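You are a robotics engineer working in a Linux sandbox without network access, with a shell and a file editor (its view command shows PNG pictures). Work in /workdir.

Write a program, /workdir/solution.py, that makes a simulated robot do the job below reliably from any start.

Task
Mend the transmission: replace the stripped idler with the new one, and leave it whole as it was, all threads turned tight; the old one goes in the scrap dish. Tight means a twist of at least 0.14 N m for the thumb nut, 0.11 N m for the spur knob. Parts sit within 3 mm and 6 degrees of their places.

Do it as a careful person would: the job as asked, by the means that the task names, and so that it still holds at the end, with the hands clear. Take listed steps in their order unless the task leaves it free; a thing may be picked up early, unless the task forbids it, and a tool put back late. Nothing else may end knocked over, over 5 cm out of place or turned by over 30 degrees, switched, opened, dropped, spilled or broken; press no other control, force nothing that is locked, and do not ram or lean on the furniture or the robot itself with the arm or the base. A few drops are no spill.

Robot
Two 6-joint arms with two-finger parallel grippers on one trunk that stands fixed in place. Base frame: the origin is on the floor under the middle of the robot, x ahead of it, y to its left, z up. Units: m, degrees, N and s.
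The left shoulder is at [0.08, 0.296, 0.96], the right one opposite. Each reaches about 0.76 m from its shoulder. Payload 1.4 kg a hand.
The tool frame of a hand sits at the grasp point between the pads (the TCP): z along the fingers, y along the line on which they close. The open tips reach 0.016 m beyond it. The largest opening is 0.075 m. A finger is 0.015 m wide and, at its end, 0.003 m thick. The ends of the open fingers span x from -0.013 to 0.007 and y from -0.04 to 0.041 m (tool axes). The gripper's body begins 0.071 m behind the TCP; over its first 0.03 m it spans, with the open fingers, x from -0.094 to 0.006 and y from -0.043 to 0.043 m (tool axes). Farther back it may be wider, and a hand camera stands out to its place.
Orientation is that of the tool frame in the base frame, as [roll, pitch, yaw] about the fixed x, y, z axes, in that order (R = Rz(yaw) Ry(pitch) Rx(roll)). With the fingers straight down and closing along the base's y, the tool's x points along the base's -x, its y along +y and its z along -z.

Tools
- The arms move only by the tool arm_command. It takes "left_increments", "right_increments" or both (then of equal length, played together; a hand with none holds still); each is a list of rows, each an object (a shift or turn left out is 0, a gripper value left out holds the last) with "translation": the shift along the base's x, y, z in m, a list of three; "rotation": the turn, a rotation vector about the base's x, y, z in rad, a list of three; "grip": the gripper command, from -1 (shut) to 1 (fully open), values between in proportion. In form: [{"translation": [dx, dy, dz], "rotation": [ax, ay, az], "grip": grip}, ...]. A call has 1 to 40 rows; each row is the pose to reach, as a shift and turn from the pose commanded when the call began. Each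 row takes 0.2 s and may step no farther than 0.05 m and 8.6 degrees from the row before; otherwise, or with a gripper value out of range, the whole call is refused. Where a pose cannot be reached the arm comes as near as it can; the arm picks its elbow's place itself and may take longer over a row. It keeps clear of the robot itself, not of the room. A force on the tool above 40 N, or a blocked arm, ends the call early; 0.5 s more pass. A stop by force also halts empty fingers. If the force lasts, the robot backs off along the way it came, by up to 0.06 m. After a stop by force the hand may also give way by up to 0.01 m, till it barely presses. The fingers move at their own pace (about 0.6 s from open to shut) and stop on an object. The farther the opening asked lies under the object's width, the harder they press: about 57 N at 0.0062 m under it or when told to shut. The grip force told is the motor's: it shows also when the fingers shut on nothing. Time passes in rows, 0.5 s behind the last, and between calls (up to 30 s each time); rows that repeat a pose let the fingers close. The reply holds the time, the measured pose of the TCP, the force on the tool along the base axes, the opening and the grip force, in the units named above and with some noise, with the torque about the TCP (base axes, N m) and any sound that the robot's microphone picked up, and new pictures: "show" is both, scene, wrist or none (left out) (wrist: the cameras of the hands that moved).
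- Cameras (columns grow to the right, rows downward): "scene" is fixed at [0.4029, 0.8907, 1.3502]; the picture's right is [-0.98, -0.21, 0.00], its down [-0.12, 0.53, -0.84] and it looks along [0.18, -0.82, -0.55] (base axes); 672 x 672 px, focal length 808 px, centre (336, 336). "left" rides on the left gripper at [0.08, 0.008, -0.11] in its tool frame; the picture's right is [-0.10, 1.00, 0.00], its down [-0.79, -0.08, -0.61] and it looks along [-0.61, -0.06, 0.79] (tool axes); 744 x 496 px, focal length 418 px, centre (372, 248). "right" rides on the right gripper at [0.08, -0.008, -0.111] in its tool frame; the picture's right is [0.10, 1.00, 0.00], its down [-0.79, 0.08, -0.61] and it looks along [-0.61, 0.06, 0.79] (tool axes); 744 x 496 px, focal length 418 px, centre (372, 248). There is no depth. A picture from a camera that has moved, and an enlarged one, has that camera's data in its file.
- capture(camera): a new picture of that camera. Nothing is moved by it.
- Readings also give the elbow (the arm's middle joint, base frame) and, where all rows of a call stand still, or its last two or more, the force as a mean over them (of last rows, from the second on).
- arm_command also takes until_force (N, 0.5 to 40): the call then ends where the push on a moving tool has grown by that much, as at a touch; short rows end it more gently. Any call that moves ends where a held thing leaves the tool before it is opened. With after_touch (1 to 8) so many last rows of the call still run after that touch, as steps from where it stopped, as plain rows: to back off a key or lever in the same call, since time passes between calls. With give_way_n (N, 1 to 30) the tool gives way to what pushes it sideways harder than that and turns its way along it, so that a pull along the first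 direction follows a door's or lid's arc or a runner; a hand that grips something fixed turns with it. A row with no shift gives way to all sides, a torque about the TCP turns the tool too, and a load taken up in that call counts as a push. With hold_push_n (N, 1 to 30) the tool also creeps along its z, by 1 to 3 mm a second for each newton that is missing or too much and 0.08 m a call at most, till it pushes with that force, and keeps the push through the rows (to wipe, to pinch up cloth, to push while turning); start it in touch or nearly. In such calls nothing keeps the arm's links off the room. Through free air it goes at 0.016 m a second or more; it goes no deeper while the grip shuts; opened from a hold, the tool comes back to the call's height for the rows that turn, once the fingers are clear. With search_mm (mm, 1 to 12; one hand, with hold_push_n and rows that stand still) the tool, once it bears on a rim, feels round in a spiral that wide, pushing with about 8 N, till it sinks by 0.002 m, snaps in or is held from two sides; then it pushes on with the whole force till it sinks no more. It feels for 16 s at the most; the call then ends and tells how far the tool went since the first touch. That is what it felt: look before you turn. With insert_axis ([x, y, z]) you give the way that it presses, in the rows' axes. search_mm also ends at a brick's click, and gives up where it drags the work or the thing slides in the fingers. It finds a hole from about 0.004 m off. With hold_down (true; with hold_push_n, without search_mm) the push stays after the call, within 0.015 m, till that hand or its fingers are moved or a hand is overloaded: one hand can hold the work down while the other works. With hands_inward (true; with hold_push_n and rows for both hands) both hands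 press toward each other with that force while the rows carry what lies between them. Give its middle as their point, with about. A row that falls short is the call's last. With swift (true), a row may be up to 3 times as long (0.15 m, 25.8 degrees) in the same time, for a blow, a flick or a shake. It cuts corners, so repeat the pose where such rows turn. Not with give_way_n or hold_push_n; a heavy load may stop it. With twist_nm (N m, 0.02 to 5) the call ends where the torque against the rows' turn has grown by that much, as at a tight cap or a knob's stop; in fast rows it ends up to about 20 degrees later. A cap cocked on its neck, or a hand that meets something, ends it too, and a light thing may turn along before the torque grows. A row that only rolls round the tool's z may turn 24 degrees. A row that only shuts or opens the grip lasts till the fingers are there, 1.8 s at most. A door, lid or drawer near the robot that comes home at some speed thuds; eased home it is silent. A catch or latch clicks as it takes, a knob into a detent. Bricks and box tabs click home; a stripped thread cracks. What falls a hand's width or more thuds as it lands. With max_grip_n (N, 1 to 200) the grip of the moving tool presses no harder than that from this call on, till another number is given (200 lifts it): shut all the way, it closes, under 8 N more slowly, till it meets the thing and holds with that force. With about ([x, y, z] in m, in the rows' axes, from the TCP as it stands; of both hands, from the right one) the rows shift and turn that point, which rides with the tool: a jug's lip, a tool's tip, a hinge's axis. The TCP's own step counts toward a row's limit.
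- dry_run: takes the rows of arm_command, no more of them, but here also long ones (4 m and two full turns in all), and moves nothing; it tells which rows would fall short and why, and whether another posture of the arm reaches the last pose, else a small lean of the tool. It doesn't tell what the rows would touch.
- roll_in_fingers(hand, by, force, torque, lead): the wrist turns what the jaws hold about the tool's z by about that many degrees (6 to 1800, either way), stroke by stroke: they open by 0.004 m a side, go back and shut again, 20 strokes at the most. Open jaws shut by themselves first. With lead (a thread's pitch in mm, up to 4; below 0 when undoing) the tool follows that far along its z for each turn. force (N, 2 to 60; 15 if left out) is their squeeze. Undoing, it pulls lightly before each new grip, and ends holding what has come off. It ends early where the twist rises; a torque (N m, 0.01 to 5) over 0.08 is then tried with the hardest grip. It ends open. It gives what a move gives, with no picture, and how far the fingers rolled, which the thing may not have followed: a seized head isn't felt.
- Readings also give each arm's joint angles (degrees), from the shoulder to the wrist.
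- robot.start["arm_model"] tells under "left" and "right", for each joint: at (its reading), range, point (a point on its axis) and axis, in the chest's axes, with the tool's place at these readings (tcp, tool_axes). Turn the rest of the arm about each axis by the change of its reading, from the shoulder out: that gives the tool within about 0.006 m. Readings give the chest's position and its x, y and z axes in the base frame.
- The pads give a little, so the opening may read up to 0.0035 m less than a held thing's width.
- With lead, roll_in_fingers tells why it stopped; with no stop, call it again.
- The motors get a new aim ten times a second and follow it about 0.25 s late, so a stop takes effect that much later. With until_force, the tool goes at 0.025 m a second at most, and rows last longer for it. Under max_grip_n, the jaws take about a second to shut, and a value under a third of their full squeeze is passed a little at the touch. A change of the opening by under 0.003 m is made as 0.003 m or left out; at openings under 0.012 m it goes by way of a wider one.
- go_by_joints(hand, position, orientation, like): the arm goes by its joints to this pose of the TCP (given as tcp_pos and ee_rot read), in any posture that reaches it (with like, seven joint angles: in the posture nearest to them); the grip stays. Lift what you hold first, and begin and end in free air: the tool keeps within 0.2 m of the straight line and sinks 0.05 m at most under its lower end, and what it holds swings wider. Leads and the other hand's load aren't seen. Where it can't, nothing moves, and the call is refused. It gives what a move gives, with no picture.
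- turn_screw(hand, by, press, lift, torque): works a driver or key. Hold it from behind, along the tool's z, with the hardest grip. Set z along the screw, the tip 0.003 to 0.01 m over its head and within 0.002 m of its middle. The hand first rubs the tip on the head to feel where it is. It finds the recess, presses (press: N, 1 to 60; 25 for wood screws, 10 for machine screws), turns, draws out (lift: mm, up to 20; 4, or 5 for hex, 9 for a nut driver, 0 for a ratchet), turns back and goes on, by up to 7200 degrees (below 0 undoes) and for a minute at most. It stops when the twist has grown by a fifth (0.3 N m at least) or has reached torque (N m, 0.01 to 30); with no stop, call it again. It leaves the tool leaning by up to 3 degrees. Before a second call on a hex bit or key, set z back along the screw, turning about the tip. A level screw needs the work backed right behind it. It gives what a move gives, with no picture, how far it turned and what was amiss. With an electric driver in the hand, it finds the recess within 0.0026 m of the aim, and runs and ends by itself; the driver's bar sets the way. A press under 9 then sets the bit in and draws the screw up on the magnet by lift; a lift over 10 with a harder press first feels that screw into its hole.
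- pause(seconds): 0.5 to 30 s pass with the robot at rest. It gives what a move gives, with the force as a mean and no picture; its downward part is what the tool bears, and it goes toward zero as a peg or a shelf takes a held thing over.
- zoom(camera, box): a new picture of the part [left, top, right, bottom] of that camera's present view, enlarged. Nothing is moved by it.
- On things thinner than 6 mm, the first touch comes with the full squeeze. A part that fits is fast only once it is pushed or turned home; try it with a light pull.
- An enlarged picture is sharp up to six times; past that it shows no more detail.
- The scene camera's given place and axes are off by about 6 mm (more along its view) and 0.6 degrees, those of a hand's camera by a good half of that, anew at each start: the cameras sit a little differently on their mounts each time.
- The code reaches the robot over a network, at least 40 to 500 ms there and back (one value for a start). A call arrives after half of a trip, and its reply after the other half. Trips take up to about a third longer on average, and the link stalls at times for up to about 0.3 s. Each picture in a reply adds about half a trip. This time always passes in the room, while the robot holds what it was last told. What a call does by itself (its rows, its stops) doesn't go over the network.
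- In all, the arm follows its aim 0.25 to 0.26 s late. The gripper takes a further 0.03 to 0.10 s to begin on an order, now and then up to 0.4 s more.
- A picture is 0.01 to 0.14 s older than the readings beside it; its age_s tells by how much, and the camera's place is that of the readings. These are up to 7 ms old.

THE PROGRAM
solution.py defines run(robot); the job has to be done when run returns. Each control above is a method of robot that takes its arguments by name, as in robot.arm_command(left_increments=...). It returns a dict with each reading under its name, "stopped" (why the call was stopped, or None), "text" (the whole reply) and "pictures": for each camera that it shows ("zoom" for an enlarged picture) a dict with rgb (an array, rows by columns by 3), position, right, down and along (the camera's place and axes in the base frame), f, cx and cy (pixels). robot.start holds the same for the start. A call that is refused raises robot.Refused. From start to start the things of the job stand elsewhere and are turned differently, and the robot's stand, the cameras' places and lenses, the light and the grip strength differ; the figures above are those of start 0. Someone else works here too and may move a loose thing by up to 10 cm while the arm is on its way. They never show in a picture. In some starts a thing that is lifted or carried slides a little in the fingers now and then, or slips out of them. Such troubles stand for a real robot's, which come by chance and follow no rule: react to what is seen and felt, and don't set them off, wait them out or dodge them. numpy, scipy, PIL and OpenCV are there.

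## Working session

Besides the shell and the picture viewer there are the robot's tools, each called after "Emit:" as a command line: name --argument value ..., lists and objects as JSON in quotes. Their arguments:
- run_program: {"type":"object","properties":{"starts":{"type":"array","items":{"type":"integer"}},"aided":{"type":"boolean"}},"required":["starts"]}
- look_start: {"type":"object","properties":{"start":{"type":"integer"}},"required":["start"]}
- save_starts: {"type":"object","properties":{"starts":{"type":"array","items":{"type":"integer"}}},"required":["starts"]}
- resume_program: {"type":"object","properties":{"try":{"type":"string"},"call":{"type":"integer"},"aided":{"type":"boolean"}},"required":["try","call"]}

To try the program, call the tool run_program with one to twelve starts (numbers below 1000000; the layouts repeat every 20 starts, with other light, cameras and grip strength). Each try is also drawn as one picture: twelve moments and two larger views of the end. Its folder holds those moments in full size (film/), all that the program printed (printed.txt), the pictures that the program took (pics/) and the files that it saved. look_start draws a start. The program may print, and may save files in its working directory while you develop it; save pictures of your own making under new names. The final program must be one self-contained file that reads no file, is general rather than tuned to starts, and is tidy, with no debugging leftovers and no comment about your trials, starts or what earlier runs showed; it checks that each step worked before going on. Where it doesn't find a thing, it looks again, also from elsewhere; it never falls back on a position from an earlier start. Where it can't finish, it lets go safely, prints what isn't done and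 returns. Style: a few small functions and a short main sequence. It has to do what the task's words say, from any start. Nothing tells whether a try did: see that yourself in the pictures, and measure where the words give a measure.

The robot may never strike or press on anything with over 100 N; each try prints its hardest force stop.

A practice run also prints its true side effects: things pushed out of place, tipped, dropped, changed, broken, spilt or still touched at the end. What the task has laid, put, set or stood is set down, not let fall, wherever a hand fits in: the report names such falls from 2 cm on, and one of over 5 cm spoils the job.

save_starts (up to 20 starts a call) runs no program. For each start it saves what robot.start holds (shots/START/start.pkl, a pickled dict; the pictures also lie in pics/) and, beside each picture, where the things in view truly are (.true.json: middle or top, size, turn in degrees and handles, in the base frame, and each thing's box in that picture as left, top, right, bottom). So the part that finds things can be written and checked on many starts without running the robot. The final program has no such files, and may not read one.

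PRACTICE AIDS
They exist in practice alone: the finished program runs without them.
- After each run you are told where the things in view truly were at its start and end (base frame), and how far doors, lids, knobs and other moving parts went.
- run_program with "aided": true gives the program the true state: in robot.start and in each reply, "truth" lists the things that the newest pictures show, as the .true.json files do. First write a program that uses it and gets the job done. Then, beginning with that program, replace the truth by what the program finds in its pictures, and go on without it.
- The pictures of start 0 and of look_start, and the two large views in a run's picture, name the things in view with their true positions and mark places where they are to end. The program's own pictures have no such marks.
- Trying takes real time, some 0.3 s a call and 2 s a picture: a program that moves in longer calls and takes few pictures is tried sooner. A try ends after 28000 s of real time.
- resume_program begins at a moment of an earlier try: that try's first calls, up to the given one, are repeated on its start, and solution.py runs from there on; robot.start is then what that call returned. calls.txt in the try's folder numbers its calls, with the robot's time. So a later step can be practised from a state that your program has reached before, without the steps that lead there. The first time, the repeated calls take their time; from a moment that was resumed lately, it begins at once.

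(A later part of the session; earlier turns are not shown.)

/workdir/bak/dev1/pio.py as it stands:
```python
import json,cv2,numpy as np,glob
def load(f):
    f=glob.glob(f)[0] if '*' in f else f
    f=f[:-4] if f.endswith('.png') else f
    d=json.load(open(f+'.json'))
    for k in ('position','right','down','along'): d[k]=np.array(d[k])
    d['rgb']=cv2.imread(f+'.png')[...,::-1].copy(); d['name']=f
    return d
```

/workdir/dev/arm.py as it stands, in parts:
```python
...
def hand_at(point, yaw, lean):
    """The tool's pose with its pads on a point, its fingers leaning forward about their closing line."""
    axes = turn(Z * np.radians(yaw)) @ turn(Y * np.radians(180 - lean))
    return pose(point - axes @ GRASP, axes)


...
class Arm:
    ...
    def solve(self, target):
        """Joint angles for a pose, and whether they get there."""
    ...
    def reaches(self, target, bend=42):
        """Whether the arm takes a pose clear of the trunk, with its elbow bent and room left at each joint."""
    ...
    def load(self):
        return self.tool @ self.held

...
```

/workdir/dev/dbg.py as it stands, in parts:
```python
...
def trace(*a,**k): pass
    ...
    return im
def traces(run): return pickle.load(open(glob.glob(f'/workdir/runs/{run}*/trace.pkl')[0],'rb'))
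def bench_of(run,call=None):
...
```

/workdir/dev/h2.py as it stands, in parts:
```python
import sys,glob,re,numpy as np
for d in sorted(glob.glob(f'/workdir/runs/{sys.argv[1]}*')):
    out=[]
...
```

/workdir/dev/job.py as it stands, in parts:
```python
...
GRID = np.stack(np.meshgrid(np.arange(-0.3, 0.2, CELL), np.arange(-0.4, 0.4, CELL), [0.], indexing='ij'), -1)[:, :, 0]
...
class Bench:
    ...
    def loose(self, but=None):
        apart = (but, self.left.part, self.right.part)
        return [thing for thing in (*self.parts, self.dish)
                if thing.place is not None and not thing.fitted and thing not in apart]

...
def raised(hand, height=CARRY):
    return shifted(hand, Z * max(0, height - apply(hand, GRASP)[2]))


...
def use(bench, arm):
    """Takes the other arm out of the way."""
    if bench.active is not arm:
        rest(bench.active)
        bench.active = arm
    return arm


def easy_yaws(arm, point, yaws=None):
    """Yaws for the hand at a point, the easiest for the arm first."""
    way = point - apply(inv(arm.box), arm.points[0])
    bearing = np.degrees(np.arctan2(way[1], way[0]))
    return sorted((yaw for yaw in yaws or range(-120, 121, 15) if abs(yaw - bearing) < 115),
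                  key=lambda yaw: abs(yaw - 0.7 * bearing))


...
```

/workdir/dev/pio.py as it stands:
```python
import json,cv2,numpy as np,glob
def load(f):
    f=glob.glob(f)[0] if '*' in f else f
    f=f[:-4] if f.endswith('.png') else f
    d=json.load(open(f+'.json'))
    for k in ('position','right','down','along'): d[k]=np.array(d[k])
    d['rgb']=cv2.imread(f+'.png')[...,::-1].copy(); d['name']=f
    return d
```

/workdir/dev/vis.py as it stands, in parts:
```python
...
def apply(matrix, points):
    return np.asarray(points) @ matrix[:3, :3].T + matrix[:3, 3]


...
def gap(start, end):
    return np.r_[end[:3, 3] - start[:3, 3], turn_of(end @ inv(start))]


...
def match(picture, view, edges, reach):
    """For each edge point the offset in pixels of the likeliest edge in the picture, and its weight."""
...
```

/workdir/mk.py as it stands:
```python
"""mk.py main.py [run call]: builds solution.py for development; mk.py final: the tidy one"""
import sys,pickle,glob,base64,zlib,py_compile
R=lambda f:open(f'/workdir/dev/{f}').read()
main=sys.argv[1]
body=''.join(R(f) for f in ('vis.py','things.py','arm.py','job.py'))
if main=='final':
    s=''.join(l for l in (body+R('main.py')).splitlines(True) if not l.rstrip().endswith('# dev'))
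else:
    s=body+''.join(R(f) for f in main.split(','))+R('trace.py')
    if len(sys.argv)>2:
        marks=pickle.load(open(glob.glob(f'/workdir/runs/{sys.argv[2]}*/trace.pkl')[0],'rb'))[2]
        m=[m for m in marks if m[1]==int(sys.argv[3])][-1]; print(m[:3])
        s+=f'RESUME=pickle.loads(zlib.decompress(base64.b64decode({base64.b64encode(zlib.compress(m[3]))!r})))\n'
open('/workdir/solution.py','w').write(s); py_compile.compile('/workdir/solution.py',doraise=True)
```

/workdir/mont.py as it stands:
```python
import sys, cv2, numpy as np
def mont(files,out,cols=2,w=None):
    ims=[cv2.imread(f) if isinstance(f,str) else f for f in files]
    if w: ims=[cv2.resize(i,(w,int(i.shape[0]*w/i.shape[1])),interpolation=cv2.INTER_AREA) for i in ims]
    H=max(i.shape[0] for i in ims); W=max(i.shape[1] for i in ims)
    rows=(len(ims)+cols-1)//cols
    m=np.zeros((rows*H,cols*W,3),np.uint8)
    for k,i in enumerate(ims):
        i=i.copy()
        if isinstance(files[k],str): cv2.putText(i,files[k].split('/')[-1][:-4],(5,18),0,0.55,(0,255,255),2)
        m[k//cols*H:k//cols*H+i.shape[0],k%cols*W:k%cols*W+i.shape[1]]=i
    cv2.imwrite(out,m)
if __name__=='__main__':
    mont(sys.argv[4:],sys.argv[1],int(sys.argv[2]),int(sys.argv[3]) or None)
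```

View /tmp/m1.png

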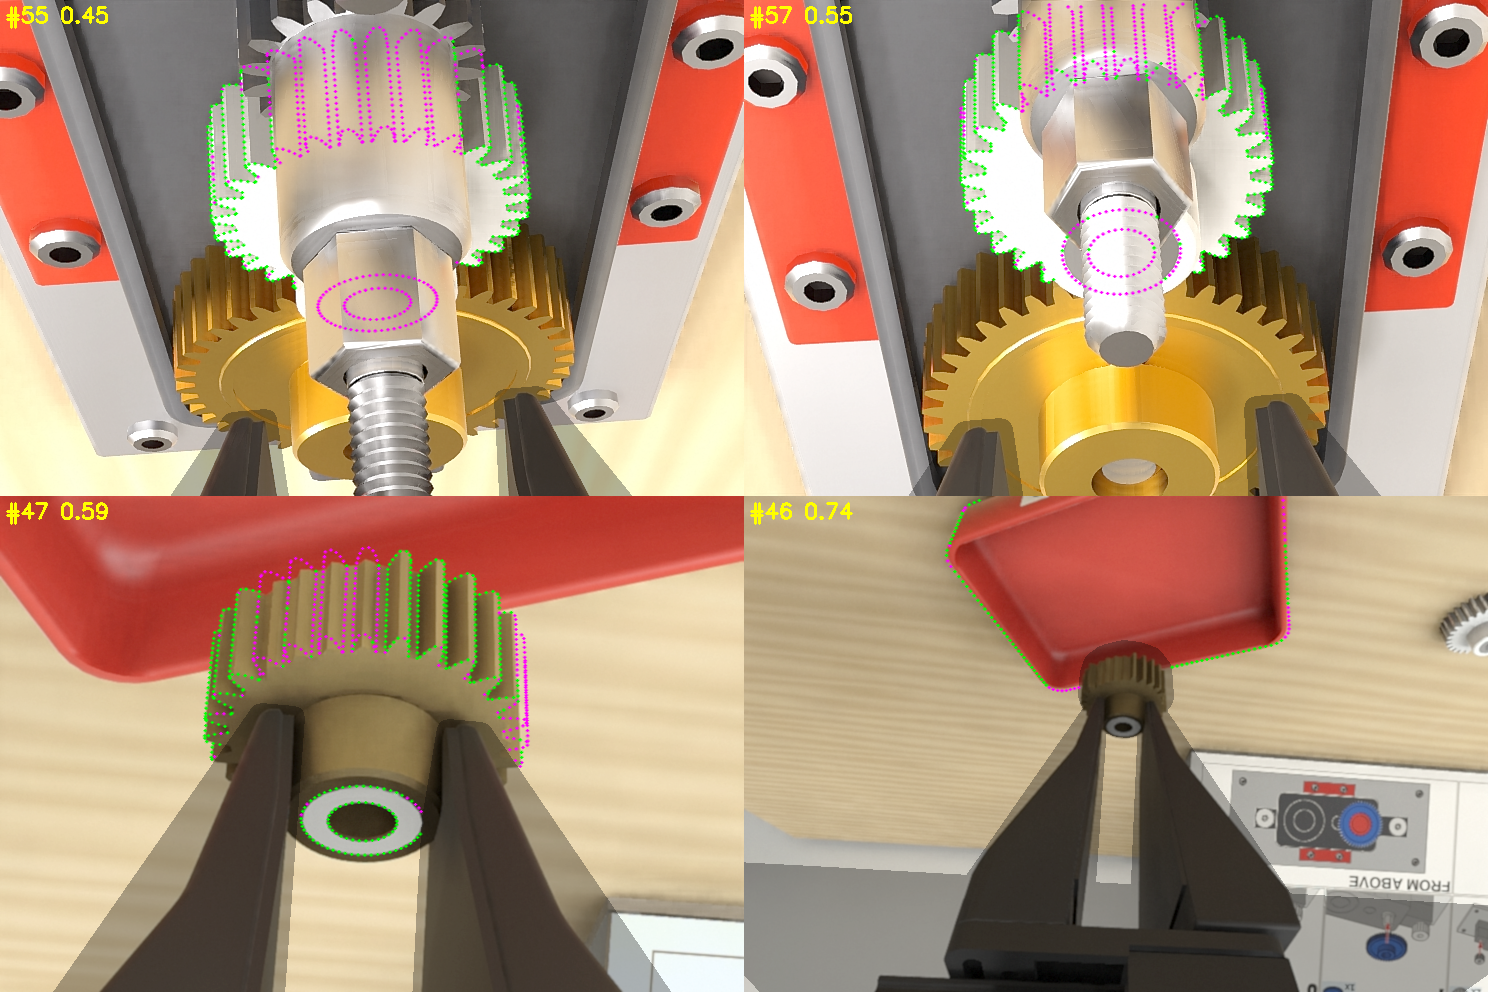

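```bash
cd /workdir && cat > dev/h3.py <<'E'
import sys; sys.path.insert(0,'/workdir/dev')
from dbg import *
np.set_printoptions(precision=0)
class R: pass
for s in range(20):
    r=R(); r.start=pickle.load(open(f'shots/{s}/start.pkl','rb'))
    tr={}
    for f in glob.glob(f'shots/{s}/**/*.true.json',recursive=True):
        j=json.load(open(f))
        for t in (j if isinstance(j,list) else j.get('things',j.get('truth'))): tr[t['name']]=t
    b=Bench(r)
    out=[]
    for nm in ('idler','scrap dish','leaflet'):
        if nm not in tr: continue
        p=np.array([*tr[nm]['centre'][:2],0.0175])
        if nm=='leaflet': out.append(f"leaflet {p[:2]*1e3} {tr[nm]['yaw']} {np.array(tr[nm]['size'])*1e3}"); continue
        o=f'{nm} {p[:2]*1e3}'
        for a in b.arms:
            best=[]
            for lean in (20,30,35):
                yaw=easy_yaws(a,p)[0]
                q,ok=a.solve(hand_at(p,yaw,lean)); q2,ok2=a.solve(raised(hand_at(p,yaw,lean)))
                best.append(f'{np.degrees(q[2]):.0f}/{np.degrees(q2[2]):.0f}' if ok else '-')
            o+=f' {a.side[0]} '+' '.join(best)
        out.append(o)
    print(s,' | '.join(out))
E
python3 dev/h3.py
```

```text
0 idler [559.  36.] l 40/14 68/60 77/71 r - 46/32 60/52 | scrap dish [528. -86.] l - 41/22 57/48 r 71/62 89/82 96/90
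1 idler [286.  40.] l 126/119 137/130 142/135 r 109/102 121/115 127/121 | scrap dish [ 442. -207.] l - - 17/25 r 114/107 126/120 132/126
2 idler [333. -38.] l 100/93 113/107 118/113 r 118/111 129/123 135/128 | scrap dish [ 525. -210.] l - - - r 88/81 103/97 109/104
3 idler [337. 302.] l 144/135 155/146 160/151 r - - - | scrap dish [498. -32.] l 52/39 75/68 84/78 r 71/62 88/82 95/90
4 idler [442. -56.] l 67/58 86/79 93/87 r 95/88 109/103 115/110 | scrap dish [ 579. -105.] l - - - r 49/34 73/66 82/76 | leaflet [680. 211.] -84.0 [420. 193. 265.]
5 idler [530. 120.] l 76/68 93/87 100/95 r - - 38/14 | scrap dish [540. -82.] l - 34/13 52/42 r 65/56 84/77 92/86
6 idler [305. -43.] l 105/98 118/112 124/118 r 124/117 135/128 140/133 | scrap dish [ 469. -237.] l - - - r 108/101 120/114 126/120 | leaflet [615. 226.] -88.0 [420. 193. 265.]
7 idler [324.  -3.] l 110/104 122/116 128/122 r 112/105 124/117 129/123 | scrap dish [462. -45.] l 64/54 83/76 91/85 r 87/80 102/96 109/103 | leaflet [639. 170.] -87.0 [420. 193. 265.]
8 idler [283.  11.] l 121/114 131/125 136/130 r 117/110 128/122 134/128 | scrap dish [400.   7.] l 96/89 110/104 116/111 r 93/86 107/101 113/108 | leaflet [627. 219.] -85.0 [420. 193. 265.]
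9 idler [394.  73.] l 111/104 123/117 129/123 r 77/68 92/86 99/94 | scrap dish [357. -76.] l 85/77 99/93 105/100 r 120/113 131/125 137/131 | leaflet [653. 194.] -89.0 [420. 193. 265.]
10 idler [545. -96.] l - - 42/27 r 66/56 85/78 92/87 | scrap dish [ 534. -265.] l - - - r 87/80 102/96 109/103
11 idler [611.  -5.] l - - 37/14 r - - 42/27 | scrap dish [ 501. -125.] l - 33/17 52/42 r 88/80 103/96 109/104
12 idler [247.  83.] l 141/133 151/143 156/147 r 103/96 116/109 121/115 | scrap dish [389. -59.] l 82/74 97/91 104/98 r 109/102 122/116 128/122
13 idler [301.  28.] l 122/114 133/126 138/131 r 110/103 122/116 128/122 | scrap dish [ 392. -148.] l 44/23 68/60 77/71 r 121/114 133/126 138/132 | leaflet [709.  22.] -78.0 [420. 193. 265.]
14 idler [485. -82.] l 32/21 64/56 74/68 r 86/79 101/95 108/102
15 idler [319. 121.] l 135/127 146/138 151/143 r 80/72 95/89 102/97 | scrap dish [341.  -7.] l 106/99 119/112 124/118 r 110/103 122/115 127/121 | leaflet [669. 292.] -109.0 [420. 193. 265.]
16 idler [637.  87.] l - 33/17 52/42 r - - - | scrap dish [422. -15.] l 85/78 100/94 107/102 r 93/85 107/101 113/107
17 idler [475. -24.] l 65/56 84/78 92/86 r 78/71 95/89 102/96 | scrap dish [330. -97.] l 85/78 100/94 107/101 r 129/121 140/133 145/138
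18 idler [467. -32.] l 66/57 85/78 92/87 r 83/75 98/92 105/100 | scrap dish [306.  76.] l 130/122 141/134 146/139 r 96/89 110/104 116/110
19 idler [495. 158.] l 94/87 108/102 114/109 r - - 34/14 | scrap dish [337. -56.] l 95/88 108/102 114/108 r 120/113 132/125 137/131 | leaflet [642. 230.] -94.0 [420. 193. 265.]
```

```bash
cd /workdir && cat > dev/h4.py <<'E'
import sys,glob,re,numpy as np,collections
D=collections.defaultdict(list)
for p in sys.argv[1:]:
  for d in sorted(glob.glob(f'/workdir/runs/{p}*')):
    L=open(d+'/log.txt').read().split('\n'); last=[]
    for l in L:
        m=re.match(r'\[(\d+)\] #(\d+) n(\d+) f\d+ share ([\d.]+)',l)
        if m:
            last.append((float(m[4]),int(m[3]),d.split('/')[-1],m[2],m[1]))
            if m[3] in ('15','18','20','21','22','24','26','28','17','19','23','25') : D['gearbox n'+m[3]].append(last[-1])
            continue
        m=re.match(r'\[(\d+)\] (seen|in hand|height|height: not seen|found|dish) ?([a-z ]*[a-z])?',l)
        if m:
            c=[x for x in last if x[4]==m[1]]
            if not c: continue
            k=max(c) if m[2]=='found' else c[0] if m[2]!='dish' else c[-1]
            D[f"{m[2]} {re.sub('left |right ','',m[3] or '')}"].append(k)
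for k in sorted(D):
    v=sorted(D[k]); print(f'{k:28s} n={len(v):3d} med {v[len(v)//2][0]:.2f}',*[f'{x[0]:.2f}({x[2].replace("_start",":")}#{x[3]})' for x in v[:4]])
E
python3 dev/h4.py 025 026; grep -h found runs/02[56]*/log.txt | grep -v "new idler\|scrap dish" | cut -c1-200
```

```text
dish                         n= 15 med 0.88 0.74(026:30#46) 0.81(026:32#40) 0.83(026:29#37) 0.83(026:33#44)
found new idler              n= 40 med 0.98 0.92(026:35#8) 0.94(026:26#9) 0.94(026:30#9) 0.96(026:24#9)
found scrap dish             n= 34 med 0.96 0.66(026:34#42) 0.69(026:22#39) 0.69(026:34#43) 0.73(026:26#36)
found spur gear              n=  3 med 0.96 0.94(025:0#89) 0.96(026:35#86) 0.98(026:25#85)
found stripped idler         n=  1 med 0.94 0.94(026:22#45)
gearbox n15                  n=106 med 0.99 0.94(026:22#42) 0.94(026:22#45) 0.94(026:32#44) 0.96(026:30#43)
gearbox n18                  n= 47 med 0.95 0.92(025:3#47) 0.92(026:22#59) 0.92(026:24#51) 0.92(026:30#56)
gearbox n20                  n=130 med 0.97 0.89(025:0#29) 0.92(026:32#31) 0.93(025:7#72) 0.93(025:7#73)
gearbox n22                  n=171 med 0.95 0.76(025:0#68) 0.83(025:0#70) 0.83(026:24#67) 0.87(025:1#30)
gearbox n24                  n=149 med 0.95 0.83(025:0#80) 0.85(025:0#82) 0.85(026:22#28) 0.86(025:3#22)
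gearbox n26                  n=144 med 0.88 0.82(025:3#92) 0.83(025:0#102) 0.83(025:1#107) 0.83(025:1#111)
gearbox n28                  n=240 med 0.92 0.16(026:25#5) 0.70(025:3#104) 0.71(025:3#102) 0.75(026:24#112)
height                       n= 16 med 0.28 0.22(026:35#36) 0.23(025:7#47) 0.23(026:28#37) 0.26(025:1#40)
height cover                 n= 30 med 0.84 0.75(026:28#51) 0.77(025:3#30) 0.80(026:34#39) 0.81(025:0#32)
height new idler             n= 15 med 0.54 0.51(025:0#52) 0.53(025:7#61) 0.53(026:22#60) 0.53(026:24#52)
height spur gear             n= 30 med 0.89 0.82(025:0#18) 0.82(025:3#17) 0.84(025:3#89) 0.86(026:35#102)
height spur knob             n= 58 med 0.95 0.89(025:0#118) 0.90(025:0#114) 0.90(025:0#116) 0.91(026:24#113)
height thumb nut             n=116 med 0.98 0.84(025:1#31) 0.85(025:3#27) 0.86(026:25#28) 0.88(025:0#28)
in hand cover                n= 30 med 0.93 0.78(025:3#50) 0.80(026:30#68) 0.82(026:22#62) 0.84(025:0#54)
in hand new idler            n= 16 med 0.87 0.82(026:28#43) 0.83(025:0#46) 0.84(025:7#53) 0.84(026:24#48)
in hand spur gear            n= 30 med 0.93 0.86(025:3#20) 0.88(025:0#21) 0.88(026:22#26) 0.88(026:28#21)
in hand spur knob            n= 30 med 0.82 0.70(026:28#16) 0.73(026:22#109) 0.74(025:3#93) 0.74(026:22#21)
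in hand stripped idler       n= 24 med 0.64 0.59(026:30#47) 0.61(025:0#38) 0.61(026:25#40) 0.61(026:26#43)
in hand thumb nut            n= 61 med 0.97 0.80(025:3#69) 0.85(025:0#26) 0.85(026:29#30) 0.86(025:7#39)
seen cover                   n= 14 med 1.00 0.99(025:0#53) 0.99(025:3#49) 0.99(026:22#61) 0.99(026:25#51)
seen new idler               n= 15 med 0.90 0.89(025:3#40) 0.89(026:22#54) 0.89(026:32#46) 0.90(025:0#44)
seen spur gear               n= 14 med 0.92 0.89(025:3#81) 0.90(026:22#97) 0.91(025:0#91) 0.91(026:28#80)
seen spur knob               n= 14 med 0.96 0.90(025:3#91) 0.92(025:0#105) 0.92(026:32#95) 0.93(026:22#107)
seen stripped idler          n=  9 med 0.69 0.65(026:31#40) 0.68(026:24#42) 0.68(026:26#41) 0.68(026:33#43)
seen thumb nut               n= 28 med 0.99 0.91(026:24#71) 0.93(025:7#81) 0.95(026:26#70) 0.97(025:1#58)
[724] found spur gear [-173.3   49.     0. ] 61.6 err [ 0.7  0.  -0. ] yaw -42.0 tilt 0
[367] found stripped idler [-153.2  -21.7    0. ] 57.3 err [2.8 0.3 0.5] yaw -39.0 tilt 0
[610] found spur gear [-168.3   25.6    0. ] 37.7 err [ 0.7  0.6 -0. ] yaw -53.0 tilt 0
[627] found spur gear [-166.9  -88.5    0. ] -4.6 err [ 1.1  0.5 -0. ] yaw -74.0 tilt 0
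```

```bash
cd /workdir && cat > dev/h5.py <<'E'
import sys; sys.path.insert(0,'/workdir/dev')
from dbg import *
ims=[]
for d in sorted(glob.glob(f'/workdir/runs/{sys.argv[1]}*')):
    run=d.split('/')[-1]; marks=traces(run+'')[2] if False else pickle.load(open(d+'/trace.pkl','rb'))[2]
    m=[m for m in marks if m[0]=='step 9'][0]; b=bench_of(run,m[1])
    P=apply(b.left.box,GRID); im=np.zeros((260,300,3),np.uint8)
    def px(p): return (np.c_[(0.6-p[...,1]).ravel(),(0.8-p[...,0]).ravel()]*300).astype(int)
    for u,v in px(P[b.bare]): im[v:v+2,u:u+2]=(90,140,190)
    for x in (0.2,0.3,0.4): cv2.line(im,(0,int((.8-x)*300)),(300,int((.8-x)*300)),(90,90,90))
    for y in (0,0.3): cv2.line(im,(int((.6-y)*300),0),(int((.6-y)*300),260),(90,90,90))
    for t in b.loose(): cv2.circle(im,tuple(px(apply(b.left.box,t.place[:3,3]))[0]),int(t.radius*300),(0,255,0))
    cv2.putText(im,run,(5,15),0,.5,(0,255,255)); ims.append(im)
mont(ims,'/tmp/m1.png',4,380)
E
python3 dev/h5.py 026; for r in 025_start0:724 026_start22:367 026_start25:610 026_start35:627; do grep -B8 "^\[${r#*:}\] found" runs/${r%:*}/log.txt | cut -c1-150; echo; done
```

```text
[718] #85 n2 f2178 share 0.97 d [-0.4 -0.2  0.2] [0.3 0.  0. ]
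[718] height right thumb nut -0.1 [-0.4 -0.2  0.2]
[718] == step 14
[720] #86 n48 f1087 share 0.00 d [ 0.  0. -0.] [ 0.  0. -0.]
[720] #87 n2 f1087 share 0.00 d [ 0.  0. -0.] [-0.  0.  0.]
[722] #88 n24 f418 share 0.96 d [-0.6 -1.1  0.8] [-0.1 -0.1 -0. ]
[724] #89 n24 f418 share 0.94 d [ 0.9 -2.1  0.9] [ 0.  -0.1 -0.2]
[724] #90 n2 f418 share 0.90 d [1.8 0.5 2.3] [-0.1  0.   0. ]
[724] found spur gear [-173.3   49.     0. ] 61.6 err [ 0.7  0.  -0. ] yaw -42.0 tilt 0

[352] in hand stripped idler [-1.2  0.7  0.3 -0.2 -0.2  0.5] err [ 0.1 -0.1  2.2] yaw -33.0 tilt 0
[360] down stripped idler [-195.8  -88.4    2.1] [14.2 10.4  6.8  2.1  1.7  1.6  1.3] | l t692 pads [-194.   -89.3   20.5] lag [-0.9 -3.2  6.1] -0.1 F
[365] #44 n32 f1354 share 0.05 d [-2.5 12.6 10.3] [0.1 0.3 0.5]
[367] #45 n15 f418 share 0.94 d [-1.7  5.7  1.1] [ 0.2 -0.1  0. ]
[367] #46 n3 f418 share 0.25 d [-0.1  1.5 -0.6] [0.1 0.  0. ]
[367] #47 n3 f418 share 0.81 d [6.4 5.1 7.3] [ 0.1 -0.   0. ]
[367] #48 n3 f418 share 0.24 d [-1.   4.5  3.7] [ 0.  0. -0.]
[367] #49 n3 f418 share 0.29 d [3.9 1.  4.6] [ 0.  0. -0.]
[367] found stripped idler [-153.2  -21.7    0. ] 57.3 err [2.8 0.3 0.5] yaw -39.0 tilt 0

   truth thumb nut [ 0. 70. 53.] -36.0 0; thumb nut [  0. -70.  53.] -36.0 0;
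[606] #82 n2 f2118 share 1.00 d [-0.5 -0.3  0.6] [0.1 0.  0. ]
[606] height right thumb nut 0.1 [-0.5 -0.3  0.6]
[606] == step 14
[608] #83 n48 f1043 share 0.00 d [-0.3  0.1 -0.3] [ 0.  0. -0.]
[608] #84 n2 f1043 share 0.00 d [-0.  0. -0.] [0. 0. 0.]
[610] #85 n24 f418 share 0.98 d [-0.9 -2.1 -0.6] [-0.1 -0.1 -0. ]
[610] #86 n2 f418 share 0.96 d [ 2.1 -0.7  3.1] [-0.1 -0.1 -0. ]
[610] found spur gear [-168.3   25.6    0. ] 37.7 err [ 0.7  0.6 -0. ] yaw -53.0 tilt 0

   truth thumb nut [ 0. 70. 53.] -125.0 0; thumb nut [  0. -70.  53.] -47.0 0;
[623] #83 n2 f2148 share 0.99 d [-0.4 -0.3  0.3] [ 0.3 -0.2  0. ]
[623] height right thumb nut -0.2 [-0.4 -0.3  0.3]
[623] == step 14
[625] #84 n48 f1052 share 0.00 d [-0.  0.  0.] [-0.  0. -0.]
[625] #85 n2 f1052 share 0.00 d [-0.  0. -0.] [ 0.  0. -0.]
[627] #86 n24 f418 share 0.96 d [-0.9  2.4 -3.3] [ 0.4 -0.1 -0.2]
[627] #87 n2 f418 share 0.89 d [ 1.9 -2.3  1.2] [0.2 0.1 0. ]
[627] found spur gear [-166.9  -88.5    0. ] -4.6 err [ 1.1  0.5 -0. ] yaw -74.0 tilt 0
```

View /tmp/m1.png

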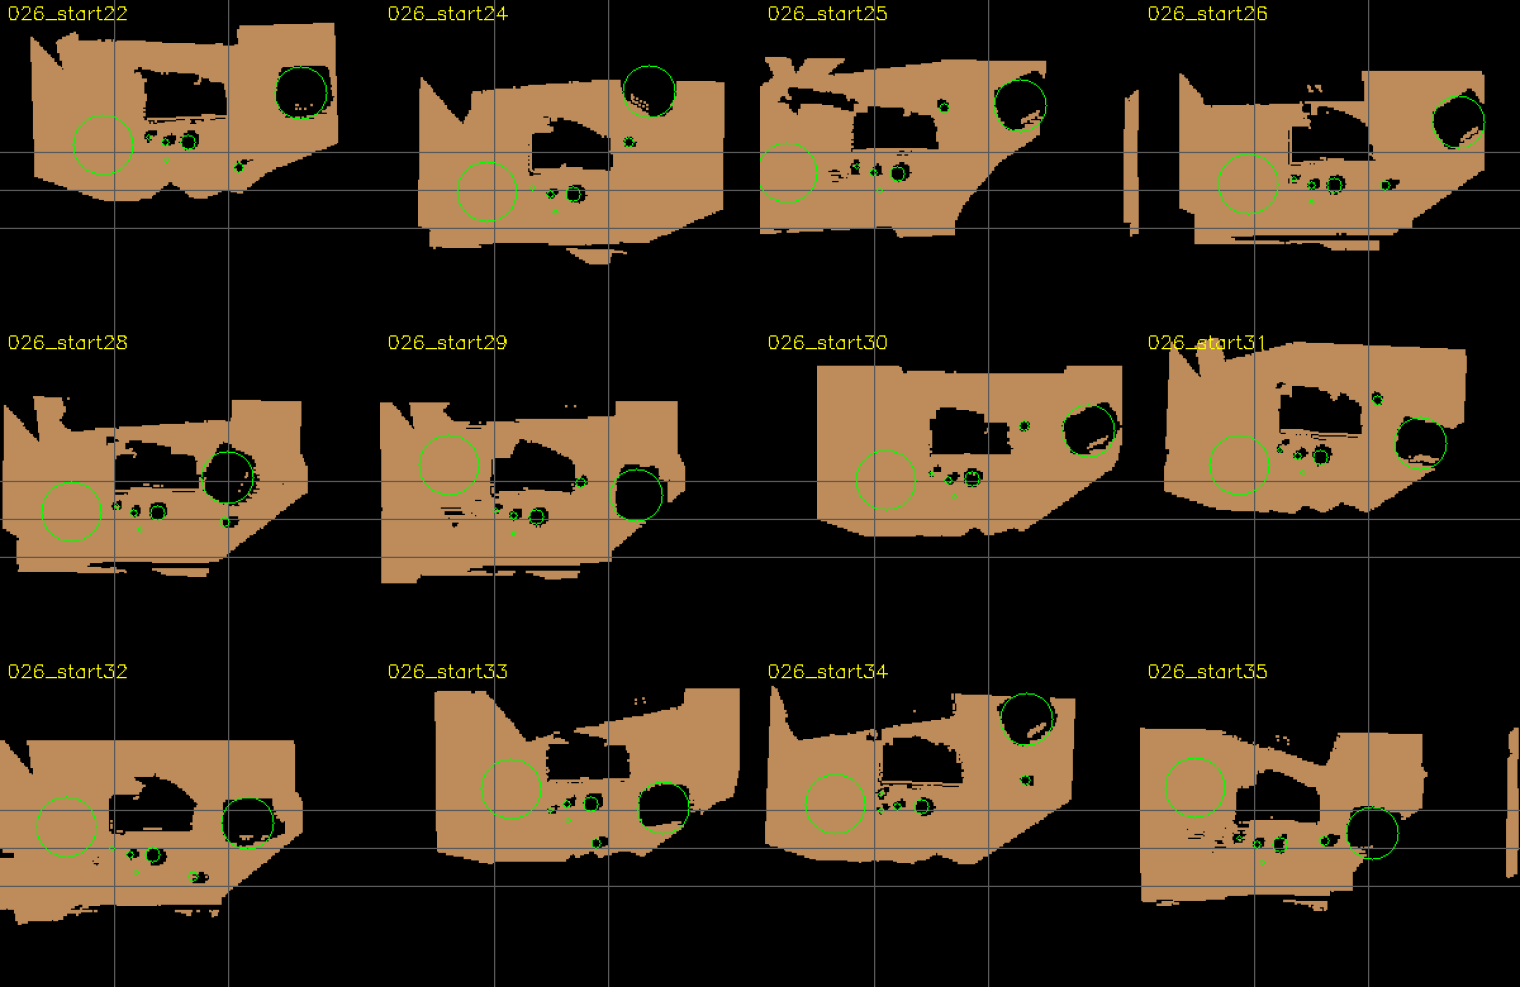

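```bash
cd /workdir && cat > dev/x11.py <<'E'


def run(robot):
    bench = Bench(robot)
    out = []
    for arm in bench.arms:
        use(bench, arm)
        sgn = 1 if arm.side == 'left' else -1
        for y in (-0.1, 0, 0.1, 0.2, 0.3, 0.4):
            for x in (0.18, 0.2, 0.22, 0.24):
                for yaw in (-120, -90, -60, -30, 0, 60, 90):
                    for lean in (0, 10, 20):
                        hand = hand_at(np.array([x, y * sgn, 0.01]), yaw * sgn, lean)
                        rows = [gap(arm.command, arm.box @ h) for h in (raised(hand), hand)]
                        r = robot.r.dry_run(**{arm.side + '_increments': [{'translation': w[:3].tolist(), 'rotation': w[3:].tolist()} for w in rows]})
                        q, ok = arm.solve(hand)
                        out.append((arm.side, x, y, yaw, lean, r['text'], ok, q, arm.reaches(hand), apply(arm.box @ hand, (0.11, 0, -0.12))))
        break
    pickle.dump(out, open('dry.pkl', 'wb'))
E
python3 mk.py main0.py,x11.py
```

```text
(no output)
```

Emit:
run_program --starts '[8]' --aided true

```text
start 8: the program ran to its end; ended at 179 s after 505 calls; force stops 0; side effects: none; picture: runs/027_start8/film.png
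truly, at the start (base frame, m): idler middle [0.283, 0.011, 0.749], turned 175.0 degrees; transmission cover middle [0.41, 0.202, 0.775], turned -90.0 degrees; spur gear middle [0.41, 0.232, 0.796], turned -90.0 degrees; thumb nut middle [0.41, 0.272, 0.793], turned -90.0 degrees; thumb nut middle [0.41, 0.132, 0.793], turned -90.0 degrees; spur knob middle [0.41, 0.232, 0.81], turned -90.0 degrees; gear scrap top [0.4, 0.007, 0.744], turned -24.0 degrees; scrap dish middle [0.4, 0.007, 0.752], turned -24.0 degrees; leaflet middle [0.627, 0.219, 0.873], turned -85.0 degrees
truly, at the end (base frame, m): idler middle [0.283, 0.011, 0.749], turned 175.0 degrees; transmission cover middle [0.41, 0.202, 0.775], turned -90.0 degrees; spur gear middle [0.41, 0.232, 0.796], turned -90.0 degrees; thumb nut middle [0.41, 0.272, 0.793], turned -90.0 degrees; thumb nut middle [0.41, 0.132, 0.793], turned -90.0 degrees; spur knob middle [0.41, 0.232, 0.81], turned -90.0 degrees; gear scrap top [0.4, 0.007, 0.744], turned -24.0 degrees; scrap dish middle [0.4, 0.007, 0.752], turned -24.0 degrees; leaflet middle [0.627, 0.219, 0.873], turned -85.0 degrees
```

```bash
cd /workdir && cat > dev/h6.py <<'E'
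import pickle,re,collections,numpy as np
o=pickle.load(open('/workdir/runs/027_start8/dry.pkl','rb'))
C=collections.Counter(re.sub(r'[\d.]+','#',r[5])[:400] for r in o)
for k,v in C.most_common(12): print(v,k,'\n')
E
python3 dev/h6.py
```

```text
110 left hand would fall short: row #, # (row #: the arm would meet the robot's body; short by # m and # degrees; no clear posture reaches the last pose from here) 

89 every row is in reach 

62 left hand would fall short: row # (row #: the arm would meet the robot's body; short by # m and # degrees; no clear posture reaches the last pose from here; it does with the tool turned by [-#, #, -#] degrees about the base axes) 

54 left hand would fall short: row #, # (row #: joint # at its end (# is at the shoulder); short by # m and # degrees; no clear posture reaches the last pose from here) 

37 left hand would fall short: row # (row #: the arm would meet the robot's body; short by # m and # degrees; no clear posture reaches the last pose from here; it does with the tool turned by [-#, #, #] degrees about the base axes) 

30 left hand would fall short: row # (row #: the arm would meet the robot's body; short by # m and # degrees; no clear posture reaches the last pose from here; it does with the tool turned by [#, #, #] degrees about the base axes) 

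25 left hand would fall short: row # (row #: the arm would meet the robot's body; short by # m and # degrees; no clear posture reaches the last pose from here; it does with the tool turned by [#, #, -#] degrees about the base axes) 

22 left hand would fall short: row #, # (row #: the arm would meet the robot's body; short by # m and # degrees; no clear posture reaches the last pose from here; it does with the tool turned by [-#, #, #] degrees about the base axes) 

20 left hand would fall short: row #, # (row #: the arm would meet the robot's body; short by # m and # degrees; no clear posture reaches the last pose from here; it does with the tool turned by [#, #, #] degrees about the base axes) 

16 left hand would fall short: row #, # (row #: the arm would meet the robot's body; short by # m and # degrees; no clear posture reaches the last pose from here; it does with the tool turned by [-#, #, -#] degrees about the base axes) 

15 left hand would fall short: row #, # (row #: joint # at its end (# is at the shoulder); short by # m and # degrees; no clear posture reaches the last pose from here; it does with the tool turned by [-#, #, #] degrees about the base axes) 

11 left hand would fall short: row #, # (row #: the arm would meet the robot's body; short by # m and # degrees; no clear posture reaches the last pose from here; it does with the tool turned by [#, #, -#] degrees about the base axes) 
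```

```bash
cd /workdir && cat > dev/h6.py <<'E'
import pickle,re,collections,numpy as np
o=pickle.load(open('/workdir/runs/027_start8/dry.pkl','rb'))
D={r[1:5]:r for r in o}
print('cols: yaw -120 -90 -60 -30 0 60 90 ; each lean 0/10/20;  O ok+model  o ok only  B body  J joint  ! model says ok but not')
for y in (-0.1,0,0.1,0.2,0.3,0.4):
    for x in (0.18,0.2,0.22,0.24):
        s=''
        for yaw in (-120,-90,-60,-30,0,60,90):
            for lean in (0,10,20):
                r=D[x,y,yaw,lean]; ok='every row' in r[5]
                s+=('O' if r[8] else 'o') if ok else '!' if r[8] else 'B' if 'body' in r[5] else 'J'
            s+=' '
        print(f'y{y:5} x{x:5}',s)
    print()
E
python3 dev/h6.py
```

```text
cols: yaw -120 -90 -60 -30 0 60 90 ; each lean 0/10/20;  O ok+model  o ok only  B body  J joint  ! model says ok but not
y -0.1 x 0.18 BBB BBB BBB BBB oBB BJJ JJJ 
y -0.1 x  0.2 BBB BBB BBB BBB oBB JJJ JJJ 
y -0.1 x 0.22 BBB BBB BBB oBB oBB JJJ JJJ 
y -0.1 x 0.24 !!! OOO Ooo oBB oBB JJJ JJJ 

y    0 x 0.18 BBB BBB BBB BBB oBB BBB JJJ 
y    0 x  0.2 BBB BBB BBB BBB oBB BJJ JJJ 
y    0 x 0.22 BBB BBB BBB oBB oBB BJJ JJJ 
y    0 x 0.24 !!! OOO Ooo oBB oBB OoJ JJJ 

y  0.1 x 0.18 BBB BBB BBB BBB oBB BBB BJJ 
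y  0.1 x  0.2 BBB BBB BBB BBB oBB BBJ JJJ 
y  0.1 x 0.22 BBB BBB BBB oBB oBB BBB JJJ 
y  0.1 x 0.24 !!! OOO Ooo oBB oBB OoB JJJ 

y  0.2 x 0.18 BBB BBB BBB BBB BBB BBB BBB 
y  0.2 x  0.2 BBB BBB BBB BBB oBB BBB BBJ 
y  0.2 x 0.22 BBB BBB BBB oBB oBB BBB BBJ 
y  0.2 x 0.24 !!! OOO Ooo oBB oBB OoB OoJ 

y  0.3 x 0.18 BBB BBB BBB BBB BBB BBB BBB 
y  0.3 x  0.2 BBJ BBB BBB BBB BBB BBB BBB 
y  0.3 x 0.22 BBJ BBB BBB oBB BBB oBB BBB 
y  0.3 x 0.24 !BJ OOO Ooo oBB oBB OoB OOO 

y  0.4 x 0.18 BJJ BBB BBB BBB oBB BBB BBB 
y  0.4 x  0.2 JJJ BBJ BBB BBB oBB BBB BBB 
y  0.4 x 0.22 JJJ BJJ BBB ooB oBB BBB BBB 
y  0.4 x 0.24 JJJ OoJ Ooo ooo oBB OoB OOO 
```

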